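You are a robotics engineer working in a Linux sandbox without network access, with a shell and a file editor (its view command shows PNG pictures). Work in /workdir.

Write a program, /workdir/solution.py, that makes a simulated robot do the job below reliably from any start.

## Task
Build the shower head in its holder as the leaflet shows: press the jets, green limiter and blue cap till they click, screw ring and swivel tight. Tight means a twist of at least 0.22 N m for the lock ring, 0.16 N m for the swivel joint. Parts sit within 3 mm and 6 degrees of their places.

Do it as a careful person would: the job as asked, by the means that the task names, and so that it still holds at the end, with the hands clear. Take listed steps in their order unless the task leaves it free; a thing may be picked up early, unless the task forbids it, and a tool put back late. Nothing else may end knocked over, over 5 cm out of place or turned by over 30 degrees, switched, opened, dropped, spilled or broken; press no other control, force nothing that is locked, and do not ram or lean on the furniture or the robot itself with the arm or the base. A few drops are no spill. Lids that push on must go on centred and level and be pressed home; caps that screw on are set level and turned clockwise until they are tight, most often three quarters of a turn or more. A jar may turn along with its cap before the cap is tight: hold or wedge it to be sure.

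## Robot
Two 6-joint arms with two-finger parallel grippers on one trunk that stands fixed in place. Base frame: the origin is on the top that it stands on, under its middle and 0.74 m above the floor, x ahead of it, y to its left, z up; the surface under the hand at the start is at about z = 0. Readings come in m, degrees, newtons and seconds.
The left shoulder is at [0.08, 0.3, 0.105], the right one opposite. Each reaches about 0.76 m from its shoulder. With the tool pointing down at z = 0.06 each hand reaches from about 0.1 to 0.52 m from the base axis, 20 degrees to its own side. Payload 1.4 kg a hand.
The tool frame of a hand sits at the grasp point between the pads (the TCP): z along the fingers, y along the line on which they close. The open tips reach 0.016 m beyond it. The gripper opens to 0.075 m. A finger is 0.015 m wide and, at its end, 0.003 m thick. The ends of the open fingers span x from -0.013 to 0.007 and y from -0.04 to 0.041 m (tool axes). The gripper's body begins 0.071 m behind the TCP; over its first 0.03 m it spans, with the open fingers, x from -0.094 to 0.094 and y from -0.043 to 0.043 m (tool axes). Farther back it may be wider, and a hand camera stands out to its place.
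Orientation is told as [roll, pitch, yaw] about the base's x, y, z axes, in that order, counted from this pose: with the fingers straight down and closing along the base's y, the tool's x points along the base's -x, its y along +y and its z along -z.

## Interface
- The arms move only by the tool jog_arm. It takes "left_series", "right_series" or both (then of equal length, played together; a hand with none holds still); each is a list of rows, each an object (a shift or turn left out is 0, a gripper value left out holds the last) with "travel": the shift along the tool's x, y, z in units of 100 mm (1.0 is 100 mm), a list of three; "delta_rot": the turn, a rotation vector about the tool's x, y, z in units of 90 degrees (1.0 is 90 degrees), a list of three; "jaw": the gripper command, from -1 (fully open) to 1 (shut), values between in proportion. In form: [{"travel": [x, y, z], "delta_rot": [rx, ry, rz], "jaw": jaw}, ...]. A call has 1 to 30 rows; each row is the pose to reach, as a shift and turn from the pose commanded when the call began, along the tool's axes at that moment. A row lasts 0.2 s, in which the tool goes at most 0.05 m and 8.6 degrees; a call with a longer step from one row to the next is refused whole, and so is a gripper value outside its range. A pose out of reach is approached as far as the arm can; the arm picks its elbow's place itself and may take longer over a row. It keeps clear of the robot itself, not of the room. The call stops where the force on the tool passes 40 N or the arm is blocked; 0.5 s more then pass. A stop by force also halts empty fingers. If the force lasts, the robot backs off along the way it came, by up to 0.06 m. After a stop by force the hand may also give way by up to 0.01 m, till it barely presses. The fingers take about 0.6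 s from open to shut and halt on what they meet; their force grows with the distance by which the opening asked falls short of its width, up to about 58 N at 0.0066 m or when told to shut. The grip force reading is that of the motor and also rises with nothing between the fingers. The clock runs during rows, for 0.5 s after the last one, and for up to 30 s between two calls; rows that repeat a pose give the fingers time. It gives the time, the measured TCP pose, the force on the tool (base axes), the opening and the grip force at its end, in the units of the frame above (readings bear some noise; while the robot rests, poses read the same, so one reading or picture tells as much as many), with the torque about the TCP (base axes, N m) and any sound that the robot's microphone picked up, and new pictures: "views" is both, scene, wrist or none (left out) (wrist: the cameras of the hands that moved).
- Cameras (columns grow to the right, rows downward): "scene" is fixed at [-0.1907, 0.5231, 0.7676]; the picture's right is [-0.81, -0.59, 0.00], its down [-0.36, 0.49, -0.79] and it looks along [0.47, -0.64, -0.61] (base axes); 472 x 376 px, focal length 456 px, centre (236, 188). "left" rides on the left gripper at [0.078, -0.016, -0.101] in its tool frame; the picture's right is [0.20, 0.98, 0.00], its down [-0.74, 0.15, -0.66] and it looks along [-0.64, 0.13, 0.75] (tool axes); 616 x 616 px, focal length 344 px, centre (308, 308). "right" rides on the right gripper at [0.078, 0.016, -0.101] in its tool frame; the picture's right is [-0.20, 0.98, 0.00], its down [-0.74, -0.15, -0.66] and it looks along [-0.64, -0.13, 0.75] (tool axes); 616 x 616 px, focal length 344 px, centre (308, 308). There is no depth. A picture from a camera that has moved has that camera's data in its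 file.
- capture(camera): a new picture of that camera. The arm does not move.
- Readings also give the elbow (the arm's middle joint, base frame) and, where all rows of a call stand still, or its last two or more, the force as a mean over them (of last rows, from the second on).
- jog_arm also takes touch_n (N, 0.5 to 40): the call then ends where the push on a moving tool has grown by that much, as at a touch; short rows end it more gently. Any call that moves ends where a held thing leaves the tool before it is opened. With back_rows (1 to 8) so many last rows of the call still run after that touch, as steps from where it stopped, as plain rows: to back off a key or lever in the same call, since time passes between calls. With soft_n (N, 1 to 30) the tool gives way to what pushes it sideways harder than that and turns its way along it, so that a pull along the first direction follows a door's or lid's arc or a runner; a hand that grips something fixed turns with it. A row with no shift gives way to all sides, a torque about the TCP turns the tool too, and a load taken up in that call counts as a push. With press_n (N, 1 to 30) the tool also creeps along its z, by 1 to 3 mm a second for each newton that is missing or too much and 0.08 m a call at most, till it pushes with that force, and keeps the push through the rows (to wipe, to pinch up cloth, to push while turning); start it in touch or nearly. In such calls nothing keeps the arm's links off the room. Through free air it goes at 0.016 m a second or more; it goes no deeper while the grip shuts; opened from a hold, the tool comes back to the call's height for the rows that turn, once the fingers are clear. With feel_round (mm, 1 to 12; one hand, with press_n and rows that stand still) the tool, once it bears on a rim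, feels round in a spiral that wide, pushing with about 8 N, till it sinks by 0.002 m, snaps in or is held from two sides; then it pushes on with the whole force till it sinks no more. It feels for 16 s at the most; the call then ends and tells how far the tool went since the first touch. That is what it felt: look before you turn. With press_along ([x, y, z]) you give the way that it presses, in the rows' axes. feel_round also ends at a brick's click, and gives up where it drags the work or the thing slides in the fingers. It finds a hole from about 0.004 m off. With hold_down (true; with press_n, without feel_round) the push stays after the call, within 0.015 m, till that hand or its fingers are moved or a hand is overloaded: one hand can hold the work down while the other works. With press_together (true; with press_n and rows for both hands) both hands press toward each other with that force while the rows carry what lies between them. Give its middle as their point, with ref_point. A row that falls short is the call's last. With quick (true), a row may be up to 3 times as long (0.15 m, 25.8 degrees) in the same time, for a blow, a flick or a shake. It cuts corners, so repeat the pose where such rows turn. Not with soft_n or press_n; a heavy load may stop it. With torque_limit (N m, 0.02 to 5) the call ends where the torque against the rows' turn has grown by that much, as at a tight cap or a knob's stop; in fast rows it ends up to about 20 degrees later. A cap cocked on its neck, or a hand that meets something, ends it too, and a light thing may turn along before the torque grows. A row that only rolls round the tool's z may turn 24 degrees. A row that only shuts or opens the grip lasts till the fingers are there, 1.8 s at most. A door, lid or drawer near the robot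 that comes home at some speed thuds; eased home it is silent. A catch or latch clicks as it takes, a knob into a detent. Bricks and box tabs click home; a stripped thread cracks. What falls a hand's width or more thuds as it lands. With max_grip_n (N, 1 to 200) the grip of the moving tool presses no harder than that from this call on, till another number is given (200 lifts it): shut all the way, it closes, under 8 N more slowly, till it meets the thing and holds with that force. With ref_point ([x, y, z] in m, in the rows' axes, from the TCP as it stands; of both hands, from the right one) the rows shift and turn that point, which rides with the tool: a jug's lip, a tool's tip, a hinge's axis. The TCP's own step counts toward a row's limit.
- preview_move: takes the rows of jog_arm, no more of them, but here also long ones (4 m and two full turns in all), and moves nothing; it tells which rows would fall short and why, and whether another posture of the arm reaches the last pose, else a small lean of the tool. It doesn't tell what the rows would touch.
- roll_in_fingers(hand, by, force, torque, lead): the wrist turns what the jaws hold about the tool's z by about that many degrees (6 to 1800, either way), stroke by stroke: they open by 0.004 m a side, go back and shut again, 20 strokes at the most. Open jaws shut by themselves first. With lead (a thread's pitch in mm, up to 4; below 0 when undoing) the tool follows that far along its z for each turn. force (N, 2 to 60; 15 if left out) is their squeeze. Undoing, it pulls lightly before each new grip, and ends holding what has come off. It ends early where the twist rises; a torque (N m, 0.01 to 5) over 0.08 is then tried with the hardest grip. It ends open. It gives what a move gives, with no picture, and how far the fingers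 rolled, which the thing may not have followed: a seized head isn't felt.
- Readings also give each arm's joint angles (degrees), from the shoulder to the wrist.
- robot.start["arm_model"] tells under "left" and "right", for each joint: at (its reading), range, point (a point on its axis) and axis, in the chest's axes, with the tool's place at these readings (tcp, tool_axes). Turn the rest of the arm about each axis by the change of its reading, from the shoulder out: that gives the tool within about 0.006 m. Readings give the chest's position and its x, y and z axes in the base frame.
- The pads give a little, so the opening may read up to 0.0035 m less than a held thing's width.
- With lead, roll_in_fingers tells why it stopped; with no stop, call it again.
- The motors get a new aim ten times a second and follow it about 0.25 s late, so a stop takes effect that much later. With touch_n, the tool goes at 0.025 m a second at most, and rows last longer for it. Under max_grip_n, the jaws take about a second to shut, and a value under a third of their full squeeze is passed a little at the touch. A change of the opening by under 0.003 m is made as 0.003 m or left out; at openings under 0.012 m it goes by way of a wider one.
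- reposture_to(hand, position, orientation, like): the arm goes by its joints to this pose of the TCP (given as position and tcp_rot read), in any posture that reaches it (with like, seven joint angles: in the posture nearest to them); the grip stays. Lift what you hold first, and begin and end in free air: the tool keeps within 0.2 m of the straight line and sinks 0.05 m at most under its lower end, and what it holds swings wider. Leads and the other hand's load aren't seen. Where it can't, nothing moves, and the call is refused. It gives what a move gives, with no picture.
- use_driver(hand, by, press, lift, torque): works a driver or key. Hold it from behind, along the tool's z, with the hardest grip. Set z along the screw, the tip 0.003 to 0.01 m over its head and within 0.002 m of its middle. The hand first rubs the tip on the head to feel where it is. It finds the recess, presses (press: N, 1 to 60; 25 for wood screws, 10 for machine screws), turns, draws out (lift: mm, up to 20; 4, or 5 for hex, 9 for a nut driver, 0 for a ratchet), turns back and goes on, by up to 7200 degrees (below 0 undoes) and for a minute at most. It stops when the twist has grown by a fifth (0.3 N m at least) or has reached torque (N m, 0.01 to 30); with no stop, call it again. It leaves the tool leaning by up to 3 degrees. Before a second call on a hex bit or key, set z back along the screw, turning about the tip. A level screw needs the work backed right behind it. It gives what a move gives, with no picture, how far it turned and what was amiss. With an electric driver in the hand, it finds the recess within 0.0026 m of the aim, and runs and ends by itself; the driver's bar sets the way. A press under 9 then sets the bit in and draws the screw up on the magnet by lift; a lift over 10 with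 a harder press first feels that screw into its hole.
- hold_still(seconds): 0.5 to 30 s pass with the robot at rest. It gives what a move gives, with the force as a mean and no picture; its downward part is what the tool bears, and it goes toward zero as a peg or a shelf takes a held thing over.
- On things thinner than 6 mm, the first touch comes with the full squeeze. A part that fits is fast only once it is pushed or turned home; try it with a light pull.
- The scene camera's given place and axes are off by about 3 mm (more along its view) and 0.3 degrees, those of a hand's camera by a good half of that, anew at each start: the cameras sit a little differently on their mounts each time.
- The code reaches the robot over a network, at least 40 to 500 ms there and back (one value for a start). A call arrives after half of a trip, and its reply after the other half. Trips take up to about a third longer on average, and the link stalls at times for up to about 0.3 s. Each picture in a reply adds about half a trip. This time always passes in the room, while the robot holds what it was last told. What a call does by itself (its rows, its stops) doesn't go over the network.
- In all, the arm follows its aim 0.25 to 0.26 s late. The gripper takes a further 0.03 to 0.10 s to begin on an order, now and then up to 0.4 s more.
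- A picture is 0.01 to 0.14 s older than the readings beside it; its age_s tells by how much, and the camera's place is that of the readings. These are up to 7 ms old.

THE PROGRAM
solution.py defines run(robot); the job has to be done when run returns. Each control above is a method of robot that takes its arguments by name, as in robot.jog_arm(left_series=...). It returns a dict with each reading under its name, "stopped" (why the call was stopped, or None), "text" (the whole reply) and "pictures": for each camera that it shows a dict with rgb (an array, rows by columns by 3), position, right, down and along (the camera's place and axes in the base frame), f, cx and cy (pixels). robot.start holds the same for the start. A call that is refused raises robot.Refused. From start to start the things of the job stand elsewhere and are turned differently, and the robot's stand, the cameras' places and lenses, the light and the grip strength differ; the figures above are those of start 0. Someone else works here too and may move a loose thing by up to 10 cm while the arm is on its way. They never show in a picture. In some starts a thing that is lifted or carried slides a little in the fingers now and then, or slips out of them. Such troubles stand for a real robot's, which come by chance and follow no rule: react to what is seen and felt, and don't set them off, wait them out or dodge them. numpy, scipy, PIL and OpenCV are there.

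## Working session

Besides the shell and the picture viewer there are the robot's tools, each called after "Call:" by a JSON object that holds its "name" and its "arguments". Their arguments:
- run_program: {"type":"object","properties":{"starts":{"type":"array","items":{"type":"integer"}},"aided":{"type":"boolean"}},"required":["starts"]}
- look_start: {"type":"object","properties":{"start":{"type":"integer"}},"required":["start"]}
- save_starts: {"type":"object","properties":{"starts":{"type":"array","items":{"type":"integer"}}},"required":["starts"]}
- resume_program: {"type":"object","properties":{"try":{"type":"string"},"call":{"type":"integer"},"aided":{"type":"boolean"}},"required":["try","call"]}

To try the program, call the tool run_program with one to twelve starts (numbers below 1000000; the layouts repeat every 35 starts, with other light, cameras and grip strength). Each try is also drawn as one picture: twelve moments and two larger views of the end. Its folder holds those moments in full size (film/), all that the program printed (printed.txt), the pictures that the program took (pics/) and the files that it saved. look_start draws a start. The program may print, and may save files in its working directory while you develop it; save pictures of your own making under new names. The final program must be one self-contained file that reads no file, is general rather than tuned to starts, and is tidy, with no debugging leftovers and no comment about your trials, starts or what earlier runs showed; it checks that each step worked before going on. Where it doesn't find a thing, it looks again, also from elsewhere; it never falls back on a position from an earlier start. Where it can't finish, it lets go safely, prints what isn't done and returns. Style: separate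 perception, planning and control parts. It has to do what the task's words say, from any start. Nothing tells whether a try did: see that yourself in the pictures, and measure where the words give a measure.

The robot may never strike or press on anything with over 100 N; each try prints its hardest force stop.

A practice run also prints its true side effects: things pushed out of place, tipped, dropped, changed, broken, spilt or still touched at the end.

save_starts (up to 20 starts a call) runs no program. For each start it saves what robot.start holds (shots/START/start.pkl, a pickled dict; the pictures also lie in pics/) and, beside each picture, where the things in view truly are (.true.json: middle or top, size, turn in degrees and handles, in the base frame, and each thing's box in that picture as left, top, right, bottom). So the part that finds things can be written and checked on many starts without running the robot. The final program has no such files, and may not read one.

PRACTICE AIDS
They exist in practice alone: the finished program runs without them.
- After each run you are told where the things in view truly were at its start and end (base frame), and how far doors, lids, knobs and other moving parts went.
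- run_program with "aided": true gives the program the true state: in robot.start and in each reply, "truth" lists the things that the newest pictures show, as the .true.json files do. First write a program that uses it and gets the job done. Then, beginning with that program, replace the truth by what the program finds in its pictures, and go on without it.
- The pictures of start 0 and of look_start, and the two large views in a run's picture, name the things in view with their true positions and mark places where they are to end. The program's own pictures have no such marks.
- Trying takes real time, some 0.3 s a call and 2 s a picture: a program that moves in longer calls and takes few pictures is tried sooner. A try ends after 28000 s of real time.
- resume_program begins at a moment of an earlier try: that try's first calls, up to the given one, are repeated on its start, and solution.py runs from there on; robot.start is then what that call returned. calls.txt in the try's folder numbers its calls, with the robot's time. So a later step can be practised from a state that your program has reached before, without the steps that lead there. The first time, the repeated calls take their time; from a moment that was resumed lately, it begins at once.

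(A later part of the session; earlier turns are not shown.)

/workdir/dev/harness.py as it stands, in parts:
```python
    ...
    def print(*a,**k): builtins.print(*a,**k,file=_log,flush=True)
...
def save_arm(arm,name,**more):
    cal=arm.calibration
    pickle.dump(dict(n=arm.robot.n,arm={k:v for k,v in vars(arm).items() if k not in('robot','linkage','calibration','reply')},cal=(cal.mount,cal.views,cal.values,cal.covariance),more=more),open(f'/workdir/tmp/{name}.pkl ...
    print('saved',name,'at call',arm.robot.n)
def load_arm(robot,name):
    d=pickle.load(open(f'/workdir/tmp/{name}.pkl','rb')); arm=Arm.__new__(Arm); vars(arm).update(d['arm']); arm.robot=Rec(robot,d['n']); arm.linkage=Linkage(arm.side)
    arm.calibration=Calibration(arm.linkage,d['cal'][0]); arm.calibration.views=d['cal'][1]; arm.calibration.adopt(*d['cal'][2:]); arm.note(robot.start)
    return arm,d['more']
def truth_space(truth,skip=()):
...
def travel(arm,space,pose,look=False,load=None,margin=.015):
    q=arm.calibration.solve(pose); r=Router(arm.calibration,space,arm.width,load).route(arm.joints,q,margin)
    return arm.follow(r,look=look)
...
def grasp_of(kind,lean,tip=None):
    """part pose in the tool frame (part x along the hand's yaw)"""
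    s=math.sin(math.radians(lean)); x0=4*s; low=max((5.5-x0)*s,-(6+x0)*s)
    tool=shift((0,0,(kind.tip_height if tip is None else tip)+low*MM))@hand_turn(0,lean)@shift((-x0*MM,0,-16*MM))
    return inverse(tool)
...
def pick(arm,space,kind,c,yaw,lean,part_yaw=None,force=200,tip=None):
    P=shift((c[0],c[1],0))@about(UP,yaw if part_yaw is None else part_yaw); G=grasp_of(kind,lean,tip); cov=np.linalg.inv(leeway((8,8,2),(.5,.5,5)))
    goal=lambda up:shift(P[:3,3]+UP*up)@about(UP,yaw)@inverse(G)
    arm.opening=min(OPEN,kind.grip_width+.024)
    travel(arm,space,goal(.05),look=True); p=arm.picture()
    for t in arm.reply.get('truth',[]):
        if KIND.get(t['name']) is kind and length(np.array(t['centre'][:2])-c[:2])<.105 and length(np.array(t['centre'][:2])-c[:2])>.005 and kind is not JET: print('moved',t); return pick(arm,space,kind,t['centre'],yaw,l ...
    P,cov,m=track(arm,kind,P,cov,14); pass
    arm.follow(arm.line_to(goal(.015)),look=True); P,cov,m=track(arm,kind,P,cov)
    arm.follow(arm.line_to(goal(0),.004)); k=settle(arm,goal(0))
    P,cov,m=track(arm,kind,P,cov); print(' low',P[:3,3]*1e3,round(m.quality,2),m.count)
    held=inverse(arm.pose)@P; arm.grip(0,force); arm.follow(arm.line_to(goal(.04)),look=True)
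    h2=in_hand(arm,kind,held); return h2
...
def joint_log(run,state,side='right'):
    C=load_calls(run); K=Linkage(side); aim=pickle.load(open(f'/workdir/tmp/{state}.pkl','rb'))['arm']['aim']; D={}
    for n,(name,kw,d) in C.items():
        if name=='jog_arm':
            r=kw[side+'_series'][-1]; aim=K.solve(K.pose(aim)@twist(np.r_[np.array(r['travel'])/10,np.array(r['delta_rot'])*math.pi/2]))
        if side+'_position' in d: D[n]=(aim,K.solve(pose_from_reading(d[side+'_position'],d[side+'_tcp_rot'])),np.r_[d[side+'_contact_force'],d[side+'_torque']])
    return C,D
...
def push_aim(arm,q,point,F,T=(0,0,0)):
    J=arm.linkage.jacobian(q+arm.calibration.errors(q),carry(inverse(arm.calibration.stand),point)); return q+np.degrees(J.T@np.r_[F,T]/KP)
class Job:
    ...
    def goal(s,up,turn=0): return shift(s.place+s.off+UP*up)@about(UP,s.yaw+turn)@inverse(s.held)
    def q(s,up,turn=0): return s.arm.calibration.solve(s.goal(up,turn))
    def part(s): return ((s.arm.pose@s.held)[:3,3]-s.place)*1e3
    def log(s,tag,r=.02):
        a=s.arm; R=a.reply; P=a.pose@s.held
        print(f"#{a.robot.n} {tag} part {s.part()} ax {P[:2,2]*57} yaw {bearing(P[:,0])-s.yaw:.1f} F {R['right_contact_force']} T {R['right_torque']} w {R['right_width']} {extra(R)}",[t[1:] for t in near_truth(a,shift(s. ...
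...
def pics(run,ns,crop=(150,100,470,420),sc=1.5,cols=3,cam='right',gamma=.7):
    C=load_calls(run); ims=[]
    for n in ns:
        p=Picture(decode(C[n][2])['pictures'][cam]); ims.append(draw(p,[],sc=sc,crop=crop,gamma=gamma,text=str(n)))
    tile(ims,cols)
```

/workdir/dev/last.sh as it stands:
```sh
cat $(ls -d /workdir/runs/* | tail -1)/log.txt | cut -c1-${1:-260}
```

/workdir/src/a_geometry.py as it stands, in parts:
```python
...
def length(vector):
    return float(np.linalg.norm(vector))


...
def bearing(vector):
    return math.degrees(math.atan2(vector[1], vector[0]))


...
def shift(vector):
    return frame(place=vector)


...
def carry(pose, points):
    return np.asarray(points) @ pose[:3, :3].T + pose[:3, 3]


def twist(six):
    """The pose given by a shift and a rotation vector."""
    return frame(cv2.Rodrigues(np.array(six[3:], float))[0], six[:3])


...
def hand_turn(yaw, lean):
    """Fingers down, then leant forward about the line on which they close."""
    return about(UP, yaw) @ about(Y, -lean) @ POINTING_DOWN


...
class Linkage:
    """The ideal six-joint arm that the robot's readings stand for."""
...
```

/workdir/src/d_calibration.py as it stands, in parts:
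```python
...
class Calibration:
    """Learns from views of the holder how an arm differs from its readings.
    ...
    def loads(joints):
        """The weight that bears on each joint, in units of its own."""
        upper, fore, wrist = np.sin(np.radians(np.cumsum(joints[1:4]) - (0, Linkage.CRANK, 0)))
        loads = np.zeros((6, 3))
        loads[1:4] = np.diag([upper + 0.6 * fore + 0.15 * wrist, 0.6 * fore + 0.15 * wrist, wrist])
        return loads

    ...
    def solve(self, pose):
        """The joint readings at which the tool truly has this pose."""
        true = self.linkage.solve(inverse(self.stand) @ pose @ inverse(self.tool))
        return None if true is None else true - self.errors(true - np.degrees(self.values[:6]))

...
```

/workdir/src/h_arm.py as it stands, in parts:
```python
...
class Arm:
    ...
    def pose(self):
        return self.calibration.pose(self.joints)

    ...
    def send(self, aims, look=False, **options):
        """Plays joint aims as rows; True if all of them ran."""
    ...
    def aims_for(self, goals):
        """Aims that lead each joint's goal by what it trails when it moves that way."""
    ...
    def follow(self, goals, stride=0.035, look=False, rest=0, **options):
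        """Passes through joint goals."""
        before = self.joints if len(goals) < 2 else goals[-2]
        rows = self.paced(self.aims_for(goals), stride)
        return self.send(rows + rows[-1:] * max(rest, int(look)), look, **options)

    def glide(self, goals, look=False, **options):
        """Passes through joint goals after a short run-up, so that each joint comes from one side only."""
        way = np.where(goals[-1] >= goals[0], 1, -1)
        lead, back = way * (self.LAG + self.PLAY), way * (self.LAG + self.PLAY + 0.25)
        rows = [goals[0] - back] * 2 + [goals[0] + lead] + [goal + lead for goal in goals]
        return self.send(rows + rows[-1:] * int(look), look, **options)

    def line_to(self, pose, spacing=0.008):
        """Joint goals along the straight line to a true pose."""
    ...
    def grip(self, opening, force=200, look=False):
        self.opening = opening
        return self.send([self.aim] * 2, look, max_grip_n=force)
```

```bash
cd /workdir; sh dev/last.sh 200
```

```text
#157 near part [  0.45   0.44 -19.22] ax [ 0.07 -0.12] yaw 0.2 F [2.4, 0.9, 0.2] T [0.0, 0.03, -0.04] w 0.0346  [([0.359, -0.309, 0.082], 1, -79.0)]
#158 on part [  0.85   2.05 -22.09] ax [-0.07 -0.11] yaw 0.4 F [3.2, -1.2, 3.1] T [0.29, 0.31, 0.02] w 0.0346  [([0.359, -0.308, 0.08], 0, -78.0)]
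#160 turn -20 part [  1.19   0.56 -22.38] ax [-0.13 -0.23] yaw -19.8 F [0.6, 0.7, 7.0] T [0.02, -0.09, 0.02] w 0.0346  [([0.359, -0.308, 0.079], 0, -98.0)]
#162 turn -40 part [  1.38  -0.01 -22.26] ax [-0.58 -0.18] yaw -40.0 F [1.2, 0.4, 1.9] T [0.02, 0.01, 0.07] w 0.0346  [([0.359, -0.308, 0.079], 0, -118.0)]
#164 turn -60 part [  1.3   -0.86 -22.19] ax [0.04 0.14] yaw -59.5 F [-2.8, -1.5, 2.8] T [0.29, -0.15, 0.03] w 0.0346  [([0.359, -0.308, 0.079], 0, -138.0)]
#166 turn -80 part [  1.13  -0.92 -22.42] ax [-0.12  0.31] yaw -79.7 F [-2.7, -1.7, 2.3] T [0.24, -0.19, 0.02] w 0.0346  [([0.36, -0.308, 0.079], 0, -158.0)]
#168 turn -100 part [  0.81  -1.12 -22.55] ax [ 0.27 -0.01] yaw -100.0 F [-2.4, -1.5, 1.6] T [0.27, -0.33, 0.07] w 0.0346  [([0.36, -0.308, 0.079], 0, -178.0)]
#172 back part [ -0.33   0.27 -23.99] ax [ 0.07 -0.11] yaw 0.0 F [3.5, 0.6, 0.6] T [-0.02, 0.04, -0.06] w 0.0496  [([0.36, -0.308, 0.079], 0, -178.0)]
#173 grip part [ -0.43  -0.02 -24.09] ax [ 0.14 -0.18] yaw -0.1 F [-0.1, 1.2, 0.6] T [-0.1, -0.01, 0.04] w 0.035  [([0.36, -0.308, 0.079], 0, -178.0)]
#175 turn -20 part [ -0.87   0.09 -23.99] ax [-0.05 -0.1 ] yaw -19.8 F [1.6, -1.7, 4.2] T [0.25, 0.0, 0.05] w 0.035  [([0.36, -0.308, 0.079], 0, 163.0)]
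#177 turn -40 part [ -1.     0.22 -24.48] ax [0.13 0.02] yaw -39.4 F [0.8, -1.9, 9.0] T [0.13, -0.1, 0.08] w 0.035  [([0.36, -0.308, 0.079], 0, 143.0)]
#179 turn -60 part [ -1.25   0.03 -24.19] ax [ 0.76 -0.19] yaw -59.5 F [-2.1, 1.9, 2.7] T [-0.21, -0.07, 0.1] w 0.035  [([0.36, -0.308, 0.079], 0, 123.0)]
#181 turn -80 part [ -1.     0.58 -24.33] ax [ 0.21 -0.14] yaw -79.6 F [-2.1, 0.6, 2.3] T [0.07, -0.14, 0.06] w 0.035  [([0.36, -0.308, 0.079], 0, 103.0)]
#183 turn -100 part [ -0.67   0.07 -24.37] ax [ 0.53 -0.45] yaw -99.9 F [-1.8, 0.3, 3.4] T [0.05, -0.15, 0.03] w 0.035  [([0.36, -0.308, 0.078], 0, 82.0)]
#187 back part [  0.31   0.33 -25.99] ax [ 0.08 -0.12] yaw 0.2 F [1.1, -0.5, -0.3] T [0.01, 0.05, -0.02] w 0.05  [([0.36, -0.308, 0.078], 0, 82.0)]
#188 grip part [  0.27   0.33 -25.56] ax [-0.07 -0.12] yaw 0.3 F [0.2, 0.8, 1.2] T [-0.02, 0.07, 0.01] w 0.0344  [([0.36, -0.308, 0.078], 0, 82.0)]
#190 turn -20 part [  0.47   0.34 -25.45] ax [-0.42 -0.15] yaw -19.9 F [1.5, 0.6, 4.6] T [-0.05, 0.01, 0.05] w 0.0342  [([0.36, -0.308, 0.078], 0, 62.0)]
#192 turn -40 part [  0.41   0.08 -25.41] ax [-0.36 -0.15] yaw -39.6 F [2.1, 1.3, 4.9] T [-0.09, 0.08, 0.09] w 0.0342  [([0.36, -0.308, 0.078], 0, 42.0)]
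#194 turn -60 part [  0.23  -0.07 -25.74] ax [-0.   -0.04] yaw -59.8 F [3.4, 0.1, 3.2] T [-0.01, 0.1, 0.09] w 0.0342  [([0.36, -0.308, 0.078], 0, 22.0)]
#196 turn -80 part [  0.37  -0.43 -25.66] ax [ 0.22 -0.05] yaw -79.5 F [-2.9, -0.6, 2.7] T [0.23, -0.31, 0.07] w 0.034  [([0.36, -0.308, 0.078], 0, 2.0)]
#198 turn -100 part [  0.06  -0.17 -25.77] ax [0.38 0.19] yaw -99.9 F [-3.4, 0.4, 2.2] T [0.07, -0.31, 0.09] w 0.034  [([0.36, -0.308, 0.078], 0, -19.0)]
#202 back part [  1.53   0.91 -26.43] ax [-0.29 -0.07] yaw 0.1 F [1.6, -0.2, -0.6] T [-0.01, 0.04, 0.01] w 0.0502  [([0.36, -0.308, 0.078], 0, -19.0)]
#203 grip part [  1.36   0.79 -26.45] ax [-0.21  0.  ] yaw 0.1 F [1.7, 1.2, 0.2] T [0.0, 0.04, -0.03] w 0.0327  [([0.36, -0.308, 0.078], 0, -19.0)]
#205 turn -20 part [  1.45   0.33 -26.7 ] ax [-0.45 -0.06] yaw -19.6 F [3.2, 2.2, 3.6] T [-0.03, 0.41, 0.05] w 0.0327  [([0.36, -0.308, 0.078], 0, -39.0)]
#207 turn -40 part [  1.13   0.03 -26.59] ax [-0.31  0.06] yaw -39.5 F [1.6, 0.6, 7.2] T [-0.04, 0.04, 0.06] w 0.0327  [([0.36, -0.308, 0.078], 0, -59.0)]
#209 turn -60 part [  0.77  -0.51 -26.88] ax [-0.28  0.22] yaw -59.5 F [-2.8, 0.5, 1.6] T [-0.01, -0.06, 0.05] w 0.0327  [([0.36, -0.308, 0.078], 0, -79.0)]
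#211 turn -80 part [  0.85  -0.76 -26.94] ax [-0.03  0.23] yaw -79.7 F [-2.8, 0.1, 1.9] T [-0.04, -0.34, 0.06] w 0.0327  [([0.36, -0.308, 0.078], 0, -99.0)]
#213 turn -100 part [  0.75  -1.22 -26.68] ax [0.11 0.39] yaw -99.9 F [-3.0, 1.0, 1.5] T [0.0, -0.32, 0.05] w 0.0325  [([0.36, -0.308, 0.077], 0, -119.0)]
#217 back part [  1.36   1.96 -27.65] ax [-0.14 -0.06] yaw 0.3 F [1.8, 0.7, 0.4] T [-0.01, 0.0, -0.04] w 0.0496  [([0.36, -0.308, 0.077], 0, -119.0)]
#218 grip part [  1.8    1.1  -27.63] ax [-0.22 -0.13] yaw 0.3 F [1.7, 0.7, -0.8] T [0.12, 0.21, -0.07] w 0.034  [([0.36, -0.308, 0.077], 0, -119.0)]
#220 turn -20 part [  1.69   0.69 -27.66] ax [-0.62 -0.24] yaw -19.5 F [1.2, 0.0, 3.0] T [0.07, 0.06, 0.06] w 0.0338  [([0.36, -0.308, 0.077], 0, -138.0)]
#221 turn -30 part [ -0.1   -0.04 -27.79] ax [ 0.03 -0.03] yaw -29.4 F [1.0, 1.1, 4.9] T [-0.17, -0.2, 0.12] w 0.0327  [([0.36, -0.308, 0.077], 0, -140.0)]
#222 turn -40 part [ -0.23  -0.37 -27.76] ax [ 0.01 -0.02] yaw -39.9 F [1.1, 0.5, 3.2] T [-0.1, -0.16, 0.08] w 0.0327  [([0.36, -0.308, 0.077], 0, -151.0)]
#224 turn -60 part [  0.15  -0.09 -28.03] ax [0.36 0.07] yaw -59.9 F [-0.6, 0.3, 4.3] T [-0.02, -0.15, 0.03] w 0.0327  [([0.36, -0.308, 0.077], 0, -171.0)]
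#225 turn -70 part [ -0.21  -0.26 -28.42] ax [ 0.1  -0.03] yaw -69.0 F [2.8, 0.2, 5.1] T [0.09, 0.29, 0.16] w 0.0327  [([0.36, -0.308, 0.077], 0, -179.0)]
#226 turn -80 part [  0.13  -0.46 -27.77] ax [0.25 0.05] yaw -79.0 F [-2.6, -0.5, 1.2] T [0.22, -0.13, 0.16] w 0.0327  [([0.36, -0.308, 0.077], 0, 171.0)]
#228 turn -100 part [ -0.19  -0.3  -27.79] ax [ 0.66 -0.12] yaw -99.7 F [-3.3, -0.8, 2.2] T [0.22, -0.34, 0.05] w 0.0327  [([0.36, -0.308, 0.077], 0, 150.0)]
#232 back part [  0.63   0.05 -29.62] ax [-0.11  0.15] yaw 0.1 F [-0.5, 0.8, 0.3] T [0.03, 0.0, 0.04] w 0.0496  [([0.36, -0.308, 0.077], 0, 150.0)]
#233 grip part [  0.3    0.24 -28.95] ax [-0.32  0.21] yaw 0.0 F [2.1, 0.9, 0.6] T [0.03, 0.23, -0.03] w 0.0342  [([0.36, -0.308, 0.077], 0, 150.0)]
#234 turn -10 part [  0.09  -0.13 -28.92] ax [-0.16  0.1 ] yaw -9.2 F [1.8, -0.2, 2.8] T [0.08, 0.09, 0.14] w 0.034  [([0.36, -0.308, 0.077], 0, 141.0)]
#235 turn -20 part [ -1.51  -0.87 -29.01] ax [0.24 0.2 ] yaw -18.8 F [1.0, 0.0, 3.1] T [0.01, 0.17, 0.27] w 0.0327  [([0.36, -0.308, 0.077], 0, 140.0)]
#236 turn -30 part [ -2.11  -1.39 -28.57] ax [0.5  0.66] yaw -26.3 F [2.6, -0.9, 3.3] T [0.0, 0.45, 0.55] w 0.0325  [([0.36, -0.308, 0.077], 0, 134.0)]
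#239 end part [-0.48 -3.16  7.02] ax [0.15 0.82] yaw -26.4 F [-0.8, 0.2, -0.8] T [-0.01, -0.01, 0.02] w 0.0505  [([0.36, -0.308, 0.077], 0, 134.0)]
saved ring18 at call 239
```

```bash
cd /workdir; cat > tmp/t1.py <<'E'
exec(open('/workdir/dev/harness.py').read())
pics('019',[158,168,239],crop=(220,180,380,340),sc=2.6)
E
python3 tmp/t1.py; ls runs/019*/film; cat start0/pics/000_right.json | head -30; ls start0 start0/pics
```

```text
00_121s.png
01_135s.png
02_144s.png
03_163s.png
04_184s.png
05_206s.png
06_217s.png
07_242s.png
08_270s.png
09_300s.png
10_318s.png
11_348s.png
{"position": [0.3221, -0.2792, 0.2213], "right": [0.2091, 0.9779, 0.0004], "down": [0.7578, -0.1623, 0.632], "along": [0.6182, -0.1319, -0.7749], "f": 343.9, "cx": 308.0, "cy": 308.0, "age_s": 0.048}start0:
pics

start0/pics:
000_left.json
000_left.png
000_right.json
000_right.png
000_scene.json
000_scene.png
```

View /workdir/tmp/a.png

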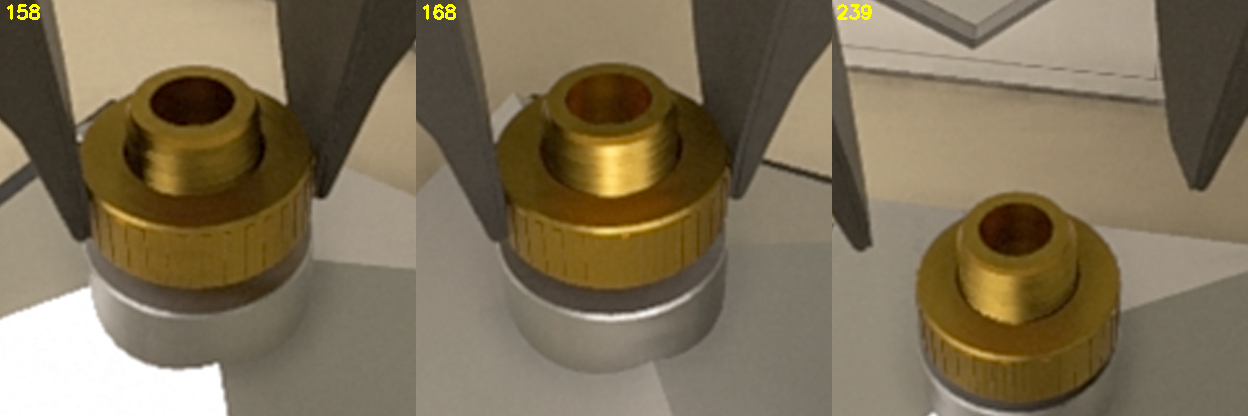

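```bash
cd /workdir; cat > solution.py <<'E'
exec(open('/workdir/dev/harness.py').read())
def run(robot):
    arm,more=load_arm(robot,'ring18'); H=more['H']; sp=truth_space(more['truth'])
    for P in (shift((.4,-.27,.1))@hand_turn(0,35),shift((.42,-.17,.1))@hand_turn(0,35),shift((.42,-.4,.1))@hand_turn(0,35)): travel(arm,sp,P,look=True)
    travel(arm,sp,shift((.25,-.33,.05))@hand_turn(10,38),look=True)
    job=Job(arm,RING,grasp_of(RING,15,.003),carry(H,(0,0,.071)),30,H)
    travel(arm,sp,job.goal(.03)); arm.follow(arm.line_to(job.goal(0),.004)); arm.grip(0,look=True); job.log('grip')
    for turn in range(-3,-80,-3):
        z=job.part()[2]*MM; q=job.q(z-.0002,turn); arm.send([push_aim(arm,arm.aims_for([q])[0],job.place+UP*z,-UP*3)]*2,look=True); job.log(f'turn {turn}')
        if arm.reply['right_torque'][2]>2 or 'heard' in arm.reply['text']: break
    arm.send([arm.reading]*2); arm.grip(.05); arm.follow(arm.line_to(shift(UP*.035)@arm.pose),look=True); job.log('end')
E
```

```text
(no output)
```

Call:
{"name": "resume_program", "arguments": {"try": "019_start18", "call": 239, "aided": true}}

```text
start 18: the program ran to its end; ended at 395 s after 37 calls; force stops 0; side effects: none; picture: runs/020_start18/film.png
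truly, at the start (base frame, m): water spreader middle [0.291, 0.082, 0.007], turned -106.0 degrees; back shell middle [0.327, -0.649, 0.024], turned -5.0 degrees; grit filter middle [0.252, -0.099, 0.011], turned -1.0 degrees; jet insert middle [0.472, -0.317, 0.01], turned 177.0 degrees; jet insert middle [0.34, -0.027, 0.01], turned 34.0 degrees; jet insert middle [0.432, -0.168, 0.01], turned -76.0 degrees; jet insert middle [0.411, -0.001, 0.01], turned 146.0 degrees; lock ring middle [0.234, -0.419, 0.006], turned -162.0 degrees; flow limiter middle [0.179, -0.552, 0.008], turned -127.0 degrees; swivel joint middle [0.154, -0.356, 0.016], turned -60.0 degrees; dust cap middle [0.236, -0.169, 0.009], turned 133.0 degrees; shower face plate middle [0.36, -0.308, 0.053], turned -90.0 degrees; leaflet middle [0.615, -0.281, 0.133], turned -92.0 degrees
truly, at the end (base frame, m): back shell middle [0.36, -0.308, 0.044], turned -1.0 degrees; grit filter middle [0.252, -0.099, 0.011], turned -1.0 degrees; lock ring middle [0.36, -0.308, 0.077], turned 64.0 degrees; flow limiter middle [0.179, -0.552, 0.008], turned -127.0 degrees; swivel joint middle [0.154, -0.356, 0.016], turned -60.0 degrees; dust cap middle [0.236, -0.169, 0.009], turned 133.0 degrees; shower face plate middle [0.36, -0.308, 0.053], turned -91.0 degrees; leaflet middle [0.615, -0.281, 0.133], turned -92.0 degrees
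```

```bash
cd /workdir; sh dev/last.sh 200; cat > tmp/t1.py <<'E'
exec(open('/workdir/dev/harness.py').read())
pics('020',[240,243],crop=(0,0,616,616),sc=1.2,cols=2)
E
python3 tmp/t1.py
```

```text
#247 grip part [-0.87 -0.5  -2.65] ax [0.37 0.07] yaw 0.1 F [-1.1, 0.5, 2.8] T [-0.03, -0.02, -0.04] w 0.0338  [([0.36, -0.308, 0.077], 0, 135.0)]
#248 turn -3 part [-1.11 -0.64 -3.13] ax [0.19 0.09] yaw -3.4 F [2.9, -2.0, 4.9] T [0.23, 0.16, -0.03] w 0.0336  [([0.36, -0.308, 0.077], 0, 132.0)]
#249 turn -6 part [-1.55 -0.55 -2.96] ax [0.38 0.18] yaw -6.1 F [0.3, -1.6, 5.2] T [0.15, 0.05, 0.0] w 0.0329  [([0.36, -0.308, 0.077], 0, 134.0)]
#250 turn -9 part [-1.74 -0.5  -3.13] ax [0.3 0.2] yaw -8.7 F [2.6, -0.9, 3.9] T [0.16, 0.11, 0.09] w 0.0327  [([0.36, -0.308, 0.077], 0, 132.0)]
#251 turn -12 part [-1.73 -0.51 -3.04] ax [0.34 0.19] yaw -12.1 F [0.8, -1.8, 5.6] T [0.11, -0.09, 0.04] w 0.0327  [([0.36, -0.308, 0.077], 0, 128.0)]
#252 turn -15 part [-1.77 -0.35 -3.14] ax [0.46 0.09] yaw -14.9 F [0.5, -1.3, 6.6] T [0.01, -0.06, 0.04] w 0.0327  [([0.36, -0.308, 0.077], 0, 126.0)]
#253 turn -18 part [-2.16 -0.31 -3.14] ax [0.31 0.01] yaw -18.1 F [1.6, -0.4, 3.3] T [-0.05, 0.08, 0.04] w 0.0327  [([0.36, -0.308, 0.077], 0, 123.0)]
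#254 turn -21 part [-2.18 -0.22 -3.22] ax [0.35 0.1 ] yaw -21.0 F [1.0, -1.8, 7.8] T [0.22, -0.04, 0.06] w 0.0327  [([0.36, -0.308, 0.077], 0, 119.0)]
#255 turn -24 part [-2.2  -0.14 -3.51] ax [0.35 0.01] yaw -23.5 F [0.3, -0.8, 10.1] T [0.07, 0.05, 0.05] w 0.0327  [([0.36, -0.308, 0.077], 0, 117.0)]
#256 turn -27 part [-2.21 -0.01 -3.59] ax [ 0.25 -0.01] yaw -26.5 F [1.4, -0.8, 11.4] T [0.24, 0.15, 0.05] w 0.0327  [([0.36, -0.308, 0.077], 0, 114.0)]
#257 turn -30 part [-1.79  0.03 -3.11] ax [0.98 0.16] yaw -29.9 F [-3.1, -1.1, 3.1] T [0.07, -0.14, 0.04] w 0.0327  [([0.36, -0.308, 0.077], 0, 111.0)]
#258 turn -33 part [-2.05  0.33 -3.65] ax [0.71 0.15] yaw -32.9 F [2.1, 0.2, 5.3] T [0.15, 0.22, 0.04] w 0.0327  [([0.36, -0.308, 0.077], 0, 108.0)]
#259 turn -36 part [-2.1   0.13 -3.73] ax [ 0.7  -0.04] yaw -35.7 F [1.4, 1.5, 6.4] T [-0.12, 0.08, 0.05] w 0.0327  [([0.36, -0.308, 0.077], 0, 105.0)]
#260 turn -39 part [-1.9   0.16 -3.62] ax [ 0.51 -0.01] yaw -38.6 F [1.2, 0.7, 4.2] T [-0.15, 0.12, 0.06] w 0.0327  [([0.36, -0.308, 0.077], 0, 102.0)]
#261 turn -42 part [-1.85  0.17 -3.37] ax [ 0.2  -0.24] yaw -41.6 F [0.2, 1.9, 6.2] T [-0.2, 0.02, 0.1] w 0.0327  [([0.36, -0.308, 0.077], 0, 100.0)]
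#262 turn -45 part [-1.55  0.34 -3.25] ax [ 0.76 -0.17] yaw -44.6 F [-3.2, -0.7, 4.0] T [0.03, -0.18, 0.07] w 0.0327  [([0.36, -0.308, 0.077], 0, 97.0)]
#263 turn -48 part [-1.83  0.37 -3.73] ax [ 0.61 -0.08] yaw -47.6 F [1.6, -0.8, 4.6] T [0.04, 0.18, 0.03] w 0.0327  [([0.36, -0.308, 0.077], 0, 94.0)]
#264 turn -51 part [-1.79  0.34 -3.64] ax [ 0.51 -0.12] yaw -50.4 F [1.5, -0.7, 4.7] T [0.08, 0.14, 0.04] w 0.0327  [([0.36, -0.308, 0.077], 0, 91.0)]
#265 turn -54 part [-1.68  0.3  -3.47] ax [ 0.03 -0.12] yaw -53.5 F [2.7, 0.5, 8.5] T [-0.07, 0.21, 0.09] w 0.0327  [([0.36, -0.308, 0.077], 0, 88.0)]
#266 turn -57 part [-1.45  0.27 -3.36] ax [ 0.57 -0.13] yaw -56.7 F [-3.7, -1.5, 2.4] T [0.15, -0.31, 0.02] w 0.0327  [([0.36, -0.308, 0.077], 0, 85.0)]
#267 turn -60 part [-1.88  0.87 -3.57] ax [ 0.4  -0.14] yaw -59.6 F [2.2, -0.5, 4.8] T [0.07, 0.2, 0.05] w 0.0327  [([0.36, -0.308, 0.077], 0, 82.0)]
#268 turn -63 part [-1.91  0.76 -3.68] ax [ 0.31 -0.13] yaw -62.3 F [-2.5, -0.8, 1.8] T [0.05, 0.05, 0.05] w 0.0327  [([0.36, -0.308, 0.077], 0, 79.0)]
#269 turn -66 part [-1.5   0.44 -3.58] ax [ 0.37 -0.16] yaw -65.6 F [-2.9, 0.5, 2.0] T [0.15, -0.31, 0.04] w 0.0327  [([0.36, -0.308, 0.077], 0, 76.0)]
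#270 turn -69 part [-1.57  1.04 -3.64] ax [ 0.33 -0.14] yaw -68.4 F [-2.2, -1.2, 3.1] T [0.1, 0.0, 0.01] w 0.0327  [([0.36, -0.308, 0.077], 0, 73.0)]
#271 turn -72 part [-1.56  0.85 -3.54] ax [ 0.29 -0.26] yaw -71.5 F [-1.2, 1.5, 2.5] T [-0.07, -0.06, 0.06] w 0.0327  [([0.36, -0.308, 0.077], 0, 70.0)]
#272 turn -75 part [-1.46  1.   -3.5 ] ax [ 0.38 -0.36] yaw -74.7 F [-1.9, 1.0, 3.0] T [-0.1, -0.22, 0.05] w 0.0327  [([0.36, -0.308, 0.077], 0, 67.0)]
#273 turn -78 part [-1.22  0.95 -3.67] ax [ 0.47 -0.34] yaw -77.7 F [-2.7, -0.8, 2.9] T [0.05, -0.24, 0.04] w 0.0327  [([0.36, -0.308, 0.077], 0, 64.0)]
#276 end part [-0.78 -0.   31.45] ax [ 0.38 -0.36] yaw -77.9 F [-1.2, -0.4, -0.9] T [0.02, -0.03, 0.01] w 0.0496  [([0.36, -0.308, 0.077], 0, 64.0)]
```

```bash
cd /workdir; cat > tmp/t1.py <<'E'
exec(open('/workdir/dev/harness.py').read())
rows=[]
for run,state in(('017','cal18'),('018','jets18'),('016','jet18')):
    C,D=joint_log(run,state); ns=sorted(D)
    for a,b in zip(ns,ns[1:]):
        if C[b][0]!='jog_arm': continue
        aim,rd,F=D[b]; 
        if np.abs(F[:3]).max()>3.5: continue
        K=Linkage('right'); ser=C[b][1]['right_series']; A=[D[a][0]]+[K.solve(K.pose(D[a][0])@twist(np.r_[np.array(r['travel'])/10,np.array(r['delta_rot'])*math.pi/2])) for r in ser]
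        A=np.array(A); rest=int(np.abs(A[-1]-A[-2]).max()<1e-6); last=A[-1-rest]-A[max(-2-rest,-len(A))]; last3=A[-1]-A[max(-4-rest,-len(A))]
        rows.append((aim-rd,last,last3,rd-D[a][1],rest,Calibration.loads(rd).sum(1)))
for j in range(6):
    for sg in(1,-1):
        out=f'j{j+1} {sg:+d} '
        for lo,hi in((.02,.3),(.3,1),(1,3),(3,20)):
            for rest in(0,1):
                v=[r[0][j] for r in rows if lo<r[1][j]*sg<hi and r[3][j]*sg>.3 and r[2][j]*sg>0 and r[4]==rest]
                out+=f' {np.mean(v):5.2f}±{np.std(v):.2f}({len(v):2d})' if v else ' '*15
            out+=' |'
        print(out)
E
python3 tmp/t1.py
```

```text
j1 +1   0.14±0.13( 6)  0.44±0.00( 1) |  0.27±0.14( 9)  0.26±0.00( 1) |  0.18±0.00( 1)  0.21±0.10( 2) |                 0.18±0.07( 6) |
j1 -1  -0.32±0.07( 3) -0.27±0.04( 3) | -0.42±0.06( 5) -0.34±0.07( 4) |                -0.07±0.20( 3) |                -0.34±0.22( 6) |
j2 +1   0.50±0.19(21)  0.39±0.13( 6) |  0.40±0.04( 4)  0.69±0.18( 5) |  0.40±0.00( 1)  0.57±0.30( 6) |                 1.08±0.18( 3) |
j2 -1  -0.47±0.10( 5) -0.99±0.21( 8) |                -0.76±0.22( 9) | -0.82±0.00( 1) -0.79±0.12( 3) |                -0.70±0.18( 2) |
j3 +1   0.03±0.12( 3)                |  0.54±0.22(20)  0.49±0.32(15) |  0.27±0.21( 7)  0.58±0.24(15) |                 0.49±0.15( 5) |
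j3 -1  -0.21±0.18( 2)                |                               | -0.62±0.13( 9) -0.63±0.28(24) |                -1.15±0.06( 2) |
j4 +1   0.19±0.09( 6)                |                 0.34±0.23( 4) |  0.29±0.13( 8)  0.47±0.29(19) |                               |
j4 -1  -0.34±0.03( 4)  0.02±0.00( 1) | -0.46±0.18(21) -0.46±0.43(13) | -0.27±0.15( 9) -0.49±0.29(18) |                -0.52±0.00( 1) |
j5 +1   0.22±0.13(12)  0.35±0.03( 2) |  0.37±0.12( 3)  0.48±0.00( 1) |  0.27±0.14( 4)  0.41±0.14( 9) |                               |
j5 -1  -0.27±0.09( 7) -0.40±0.10( 2) |                -0.52±0.08( 3) | -0.34±0.15( 4)                |                               |
j6 +1   0.16±0.13( 7)  0.46±0.09( 5) |  0.19±0.15( 5)  0.28±0.12( 3) |  0.25±0.12( 7)  0.39±0.17( 4) |                 0.50±0.17( 3) |
j6 -1  -0.26±0.09( 6) -0.33±0.11( 7) | -0.26±0.06( 4) -0.27±0.00( 1) | -0.31±0.11( 3) -0.34±0.23( 5) |                -0.70±0.11( 3) |
```

```bash
cd /workdir; cat >> dev/harness.py <<'E'
def approach(arm,pose,rise=.006,n=4,tol=(.001,.0007),look=False):
    off=UP*.001; tip=(0,0,.016)
    for k in range(n):
        arm.glide([arm.calibration.solve(shift(off+UP*u)@pose) for u in np.linspace(rise,0,3)]); e=carry(arm.pose,tip)-carry(pose,tip)
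        if length(e[:2])<tol[0] and abs(e[2])<tol[1]: break
        off=off-e*.7
    print('   approach',k+1,e*1e3)
E
sed -i 's/arm.follow(arm.line_to(goal(0),.004)); k=settle(arm,goal(0))/approach(arm,goal(0))/' dev/harness.py
cat > solution.py <<'E'
exec(open('/workdir/dev/harness.py').read())
def run(robot):
    arm,more=load_arm(robot,'ring18'); H=more['H']; sp=truth_space(more['truth'])
    job=Job(arm,RING,grasp_of(RING,15,.0045),carry(H,(0,0,.0707)),58,H)
    travel(arm,sp,job.goal(.03)); arm.follow(arm.line_to(job.goal(.006),.004))
    for stroke in range(8):
        approach(arm,job.goal(0),.003); arm.grip(0); job.log('grip'); job.off=job.part()*MM; z0=job.place[2]; t0=arm.reply['clock']
        qs=[job.q(-.002*t/360,-t) for t in range(5,121,5)]
        ok=arm.send([push_aim(arm,a,job.place,-UP*3) for a in arm.aims_for(qs)],look=True,torque_limit=.2); job.log('turned'); print(arm.reply['clock']-t0)
        turned=job.yaw-bearing((arm.pose@job.held)[:,0]); job.off*=0; job.place[2]-=.002*turned/360
        if not ok: break
        arm.send([arm.reading]*2); arm.grip(.05); arm.follow([job.q(.003,t) for t in range(-110,1,10)])
    save_arm(arm,'ringtight18',**more); job.off=job.part()*MM
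    for turn in np.arange(-turned,-turned-40,-1.5):
        q=job.q(0,turn); arm.send([push_aim(arm,arm.aims_for([q])[0],job.place,-UP*3)]*2,look=True); job.log(f'turn {turn:.1f}')
        if arm.reply['right_torque'][2]>2 or 'heard' in arm.reply['text']: break
    arm.send([arm.reading]*2); arm.grip(.05); arm.follow(arm.line_to(shift(UP*.035)@arm.pose),look=True); job.log('end')
E
```

```text
(no output)
```

Call:
{"name": "resume_program", "arguments": {"try": "019_start18", "call": 239, "aided": true}}

```text
start 18: the program ran to its end; ended at 481 s after 63 calls; force stops 0; side effects: none; picture: runs/021_start18/film.png
truly, at the start (base frame, m): water spreader middle [0.291, 0.082, 0.007], turned -106.0 degrees; back shell middle [0.327, -0.649, 0.024], turned -5.0 degrees; grit filter middle [0.252, -0.099, 0.011], turned -1.0 degrees; jet insert middle [0.472, -0.317, 0.01], turned 177.0 degrees; jet insert middle [0.34, -0.027, 0.01], turned 34.0 degrees; jet insert middle [0.432, -0.168, 0.01], turned -76.0 degrees; jet insert middle [0.411, -0.001, 0.01], turned 146.0 degrees; lock ring middle [0.234, -0.419, 0.006], turned -162.0 degrees; flow limiter middle [0.179, -0.552, 0.008], turned -127.0 degrees; swivel joint middle [0.154, -0.356, 0.016], turned -60.0 degrees; dust cap middle [0.236, -0.169, 0.009], turned 133.0 degrees; shower face plate middle [0.36, -0.308, 0.053], turned -90.0 degrees; leaflet middle [0.615, -0.281, 0.133], turned -92.0 degrees
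truly, at the end (base frame, m): back shell middle [0.36, -0.308, 0.044], turned -1.0 degrees; grit filter middle [0.252, -0.099, 0.011], turned -1.0 degrees; lock ring middle [0.36, -0.308, 0.074], turned -99.0 degrees; flow limiter middle [0.179, -0.552, 0.008], turned -127.0 degrees; swivel joint middle [0.154, -0.356, 0.016], turned -60.0 degrees; dust cap middle [0.236, -0.169, 0.009], turned 133.0 degrees; shower face plate middle [0.36, -0.308, 0.053], turned -91.0 degrees; leaflet middle [0.615, -0.281, 0.133], turned -92.0 degrees
```

```bash
cd /workdir; sh dev/last.sh 260
```

```text
   approach 4 [1.01 0.09 0.21]
#246 grip part [ 0.85  0.43 -0.89] ax [0.06 0.01] yaw 0.1 F [-0.4, 1.7, 1.6] T [-0.03, 0.01, -0.01] w 0.0338  [([0.36, -0.308, 0.077], 0, 134.0)]
#247 turned part [ 0.07 -0.97 -1.49] ax [0.37 0.65] yaw -119.6 F [-1.7, -1.8, 2.7] T [0.02, 0.05, 0.06] w 0.0334  [([0.36, -0.308, 0.076], 0, 12.0)]
8.600000000000023
   approach 2 [-0.3  -0.26 -0.59]
#253 grip part [ 0.18 -0.21 -0.73] ax [ 0.18 -0.18] yaw 0.1 F [-0.9, -0.2, 0.7] T [-0.02, 0.08, 0.01] w 0.035  [([0.36, -0.308, 0.076], 0, 12.0)]
#254 turned part [-0.08  0.43 -0.81] ax [ 0.42 -0.13] yaw -119.9 F [-4.2, -2.6, 1.8] T [0.27, -0.4, 0.09] w 0.035  [([0.36, -0.308, 0.076], 0, -108.0)]
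9.0
   approach 1 [ 0.12 -0.62  0.05]
#259 grip part [ 0.1  -1.02 -0.15] ax [ 0.11 -0.29] yaw -0.3 F [-1.7, 1.5, 0.1] T [-0.1, -0.19, -0.02] w 0.0336  [([0.36, -0.308, 0.076], 0, -108.0)]
#260 turned part [ 0.62 -1.42 -0.93] ax [ 0.25 -0.09] yaw -120.0 F [-2.5, -1.0, 1.7] T [0.15, -0.32, 0.03] w 0.0321  [([0.36, -0.308, 0.075], 0, 140.0)]
8.199999999999989
   approach 1 [0.3  0.55 0.08]
#265 grip part [ 0.38  0.29 -0.46] ax [ 0.18 -0.18] yaw -0.0 F [0.1, 0.2, 2.7] T [-0.04, 0.02, -0.02] w 0.0346  [([0.36, -0.308, 0.075], 0, 141.0)]
#266 turned part [ 0.13 -0.24 -1.24] ax [0.31 0.04] yaw -119.9 F [-2.1, -1.8, 2.6] T [0.09, -0.28, 0.06] w 0.0346  [([0.36, -0.308, 0.075], 0, 20.0)]
8.600000000000023
   approach 1 [-0.48 -0.61 -0.02]
#271 grip part [-0.1  -1.   -0.52] ax [ 0.1  -0.29] yaw -0.2 F [-2.2, 0.9, 1.7] T [-0.04, -0.02, -0.01] w 0.0346  [([0.36, -0.308, 0.075], 0, 20.0)]
#272 turned part [-0.71  0.12 -1.17] ax [ 0.37 -0.48] yaw -104.1 F [0.6, 0.2, -1.6] T [0.1, 0.02, -0.04] w 0.0346 stopped in row 22 (right hand): the torque grew by the amount asked; the commanded pose is now the measured one [([0.36, -0.308, 0.074], 0, -83.0)
8.399999999999977
saved ringtight18 at call 272
#273 turn -104.1 part [-0.76  0.19 -0.9 ] ax [ 0.06 -0.05] yaw -104.1 F [1.4, -0.7, 3.4] T [0.16, -0.07, 0.02] w 0.0346  [([0.36, -0.308, 0.074], 0, -83.0)]
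#274 turn -105.6 part [-0.93  0.87 -0.57] ax [-0.06 -0.01] yaw -104.9 F [-1.3, -1.9, -0.1] T [0.22, -0.15, 0.09] w 0.0346  [([0.36, -0.308, 0.074], 0, -84.0)]
#275 turn -107.1 part [-0.84  1.11 -0.69] ax [ 0.41 -0.01] yaw -106.1 F [-2.6, -0.8, 2.7] T [0.11, -0.14, 0.14] w 0.0344  [([0.36, -0.308, 0.074], 0, -84.0)]
#276 turn -108.6 part [-1.1   0.89 -1.05] ax [ 0.41 -0.04] yaw -107.4 F [2.3, -0.9, 3.6] T [-0.03, 0.08, 0.23] w 0.0344  [([0.36, -0.308, 0.074], 0, -85.0)]
#277 turn -110.1 part [-1.01  0.74 -0.97] ax [0.24 0.01] yaw -108.6 F [2.8, 1.2, 4.2] T [-0.05, 0.1, 0.21] w 0.0344  [([0.36, -0.308, 0.074], 0, -86.0)]
#278 turn -111.6 part [-0.75  0.69 -0.76] ax [0.07 0.05] yaw -110.4 F [-2.1, -2.0, -1.8] T [0.2, -0.15, 0.21] w 0.0342  [([0.36, -0.308, 0.074], 0, -87.0)]
#279 turn -113.1 part [ 0.   -0.36 -0.78] ax [0.32 0.01] yaw -112.8 F [-3.6, -0.2, 2.1] T [0.28, -0.34, 0.03] w 0.0338  [([0.36, -0.308, 0.074], 0, -87.0)]
#280 turn -114.6 part [-0.08 -0.52 -1.16] ax [0.1  0.18] yaw -114.3 F [2.5, -1.4, 3.0] T [0.09, -0.02, 0.11] w 0.0336  [([0.36, -0.308, 0.074], 0, -87.0)]
#281 turn -116.1 part [ 0.12 -1.35 -1.24] ax [-0.19  0.6 ] yaw -116.5 F [2.7, -1.5, 4.8] T [0.06, -0.02, -0.02] w 0.0333  [([0.36, -0.308, 0.074], 0, -87.0)]
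#282 turn -117.6 part [ 0.6  -1.42 -0.81] ax [0.01 0.23] yaw -118.1 F [-1.8, 0.1, 2.0] T [-0.01, -0.07, -0.15] w 0.0331  [([0.36, -0.308, 0.074], 0, -87.0)]
#283 turn -119.1 part [ 0.43 -1.84 -0.93] ax [-0.11  0.28] yaw -119.4 F [2.2, -1.4, 2.5] T [0.03, 0.02, -0.04] w 0.0325  [([0.36, -0.308, 0.074], 0, -86.0)]
#284 turn -120.6 part [ 0.25 -1.91 -0.77] ax [-0.19  0.49] yaw -119.9 F [2.2, -1.4, 5.9] T [0.03, -0.04, 0.16] w 0.0325  [([0.36, -0.308, 0.074], 0, -86.0)]
#285 turn -122.1 part [ 0.73 -1.76 -0.54] ax [0.33 0.58] yaw -121.0 F [-2.0, -3.2, 1.6] T [0.2, -0.31, 0.21] w 0.0325  [([0.36, -0.308, 0.074], 0, -86.0)]
#286 turn -123.6 part [ 0.49 -2.14 -1.02] ax [0.13 0.82] yaw -122.1 F [4.6, -1.3, 4.2] T [-0.14, 0.31, 0.18] w 0.0325  [([0.36, -0.308, 0.074], 0, -87.0)]
#287 turn -125.1 part [-0.07 -1.93 -0.27] ax [-0.52  0.73] yaw -123.1 F [4.7, -0.3, 5.9] T [-0.25, 0.44, 0.25] w 0.0323  [([0.359, -0.308, 0.074], 0, -88.0)]
#288 turn -126.6 part [ 0.51 -2.04 -0.79] ax [0.08 0.71] yaw -124.3 F [-2.1, -1.1, 0.6] T [0.0, -0.25, 0.35] w 0.0323  [([0.36, -0.308, 0.074], 0, -89.0)]
#289 turn -128.1 part [ 0.59 -2.05 -0.86] ax [0.19 0.71] yaw -125.3 F [-0.2, 0.1, 4.8] T [-0.22, 0.26, 0.36] w 0.0323  [([0.36, -0.308, 0.074], 0, -90.0)]
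#290 turn -129.6 part [ 0.2  -2.16 -1.02] ax [0.2  0.73] yaw -126.4 F [2.2, 0.0, 4.4] T [-0.2, 0.42, 0.4] w 0.0323  [([0.36, -0.308, 0.074], 0, -91.0)]
#291 turn -131.1 part [ 0.11 -2.29 -0.62] ax [-0.   0.8] yaw -128.1 F [0.0, -1.8, -0.6] T [-0.02, -0.02, 0.57] w 0.0321  [([0.36, -0.308, 0.074], 0, -92.0)]
#292 turn -132.6 part [ 0.16 -2.18 -0.79] ax [0.14 0.79] yaw -129.4 F [-1.5, -0.8, 1.1] T [-0.08, -0.14, 0.55] w 0.0321  [([0.36, -0.308, 0.074], 0, -93.0)]
#293 turn -134.1 part [ 0.37 -1.95 -0.6 ] ax [0.29 0.69] yaw -130.6 F [-1.6, -1.2, 2.3] T [0.06, -0.15, 0.64] w 0.0323  [([0.36, -0.308, 0.074], 0, -94.0)]
#294 turn -135.6 part [-0.12 -2.27 -0.78] ax [0.37 0.75] yaw -131.5 F [1.2, -1.2, 1.6] T [-0.05, 0.16, 0.67] w 0.0323  [([0.36, -0.308, 0.074], 0, -95.0)]
#295 turn -137.1 part [-0.28 -2.24 -0.57] ax [0.2  0.67] yaw -132.4 F [1.0, -1.1, 0.3] T [-0.04, 0.15, 0.72] w 0.0323  [([0.36, -0.308, 0.074], 0, -96.0)]
#296 turn -138.6 part [ 0.17 -2.25 -0.52] ax [0.5 0.7] yaw -133.7 F [-2.0, -0.9, 1.6] T [0.03, -0.11, 0.79] w 0.0325  [([0.36, -0.308, 0.074], 0, -97.0)]
#297 turn -140.1 part [-0.34 -2.22 -0.8 ] ax [0.52 0.64] yaw -134.8 F [3.3, -1.1, 4.0] T [-0.01, 0.24, 0.88] w 0.0325  [([0.36, -0.308, 0.074], 0, -97.0)]
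#298 turn -141.6 part [-0.83 -2.12 -0.51] ax [0.44 0.66] yaw -136.1 F [-0.7, -1.8, -1.6] T [-0.01, 0.05, 0.99] w 0.0325  [([0.36, -0.308, 0.074], 0, -98.0)]
#299 turn -143.1 part [-0.24 -2.33 -0.51] ax [0.81 0.69] yaw -137.4 F [-3.0, -1.9, 0.8] T [0.06, -0.26, 1.03] w 0.0325  [([0.36, -0.308, 0.074], 0, -99.0)]
#302 end part [ 0.56 -2.82 34.32] ax [0.83 0.86] yaw -137.2 F [0.2, 0.2, -0.6] T [-0.03, 0.0, 0.02] w 0.0505  [([0.36, -0.308, 0.074], 0, -99.0)]
```

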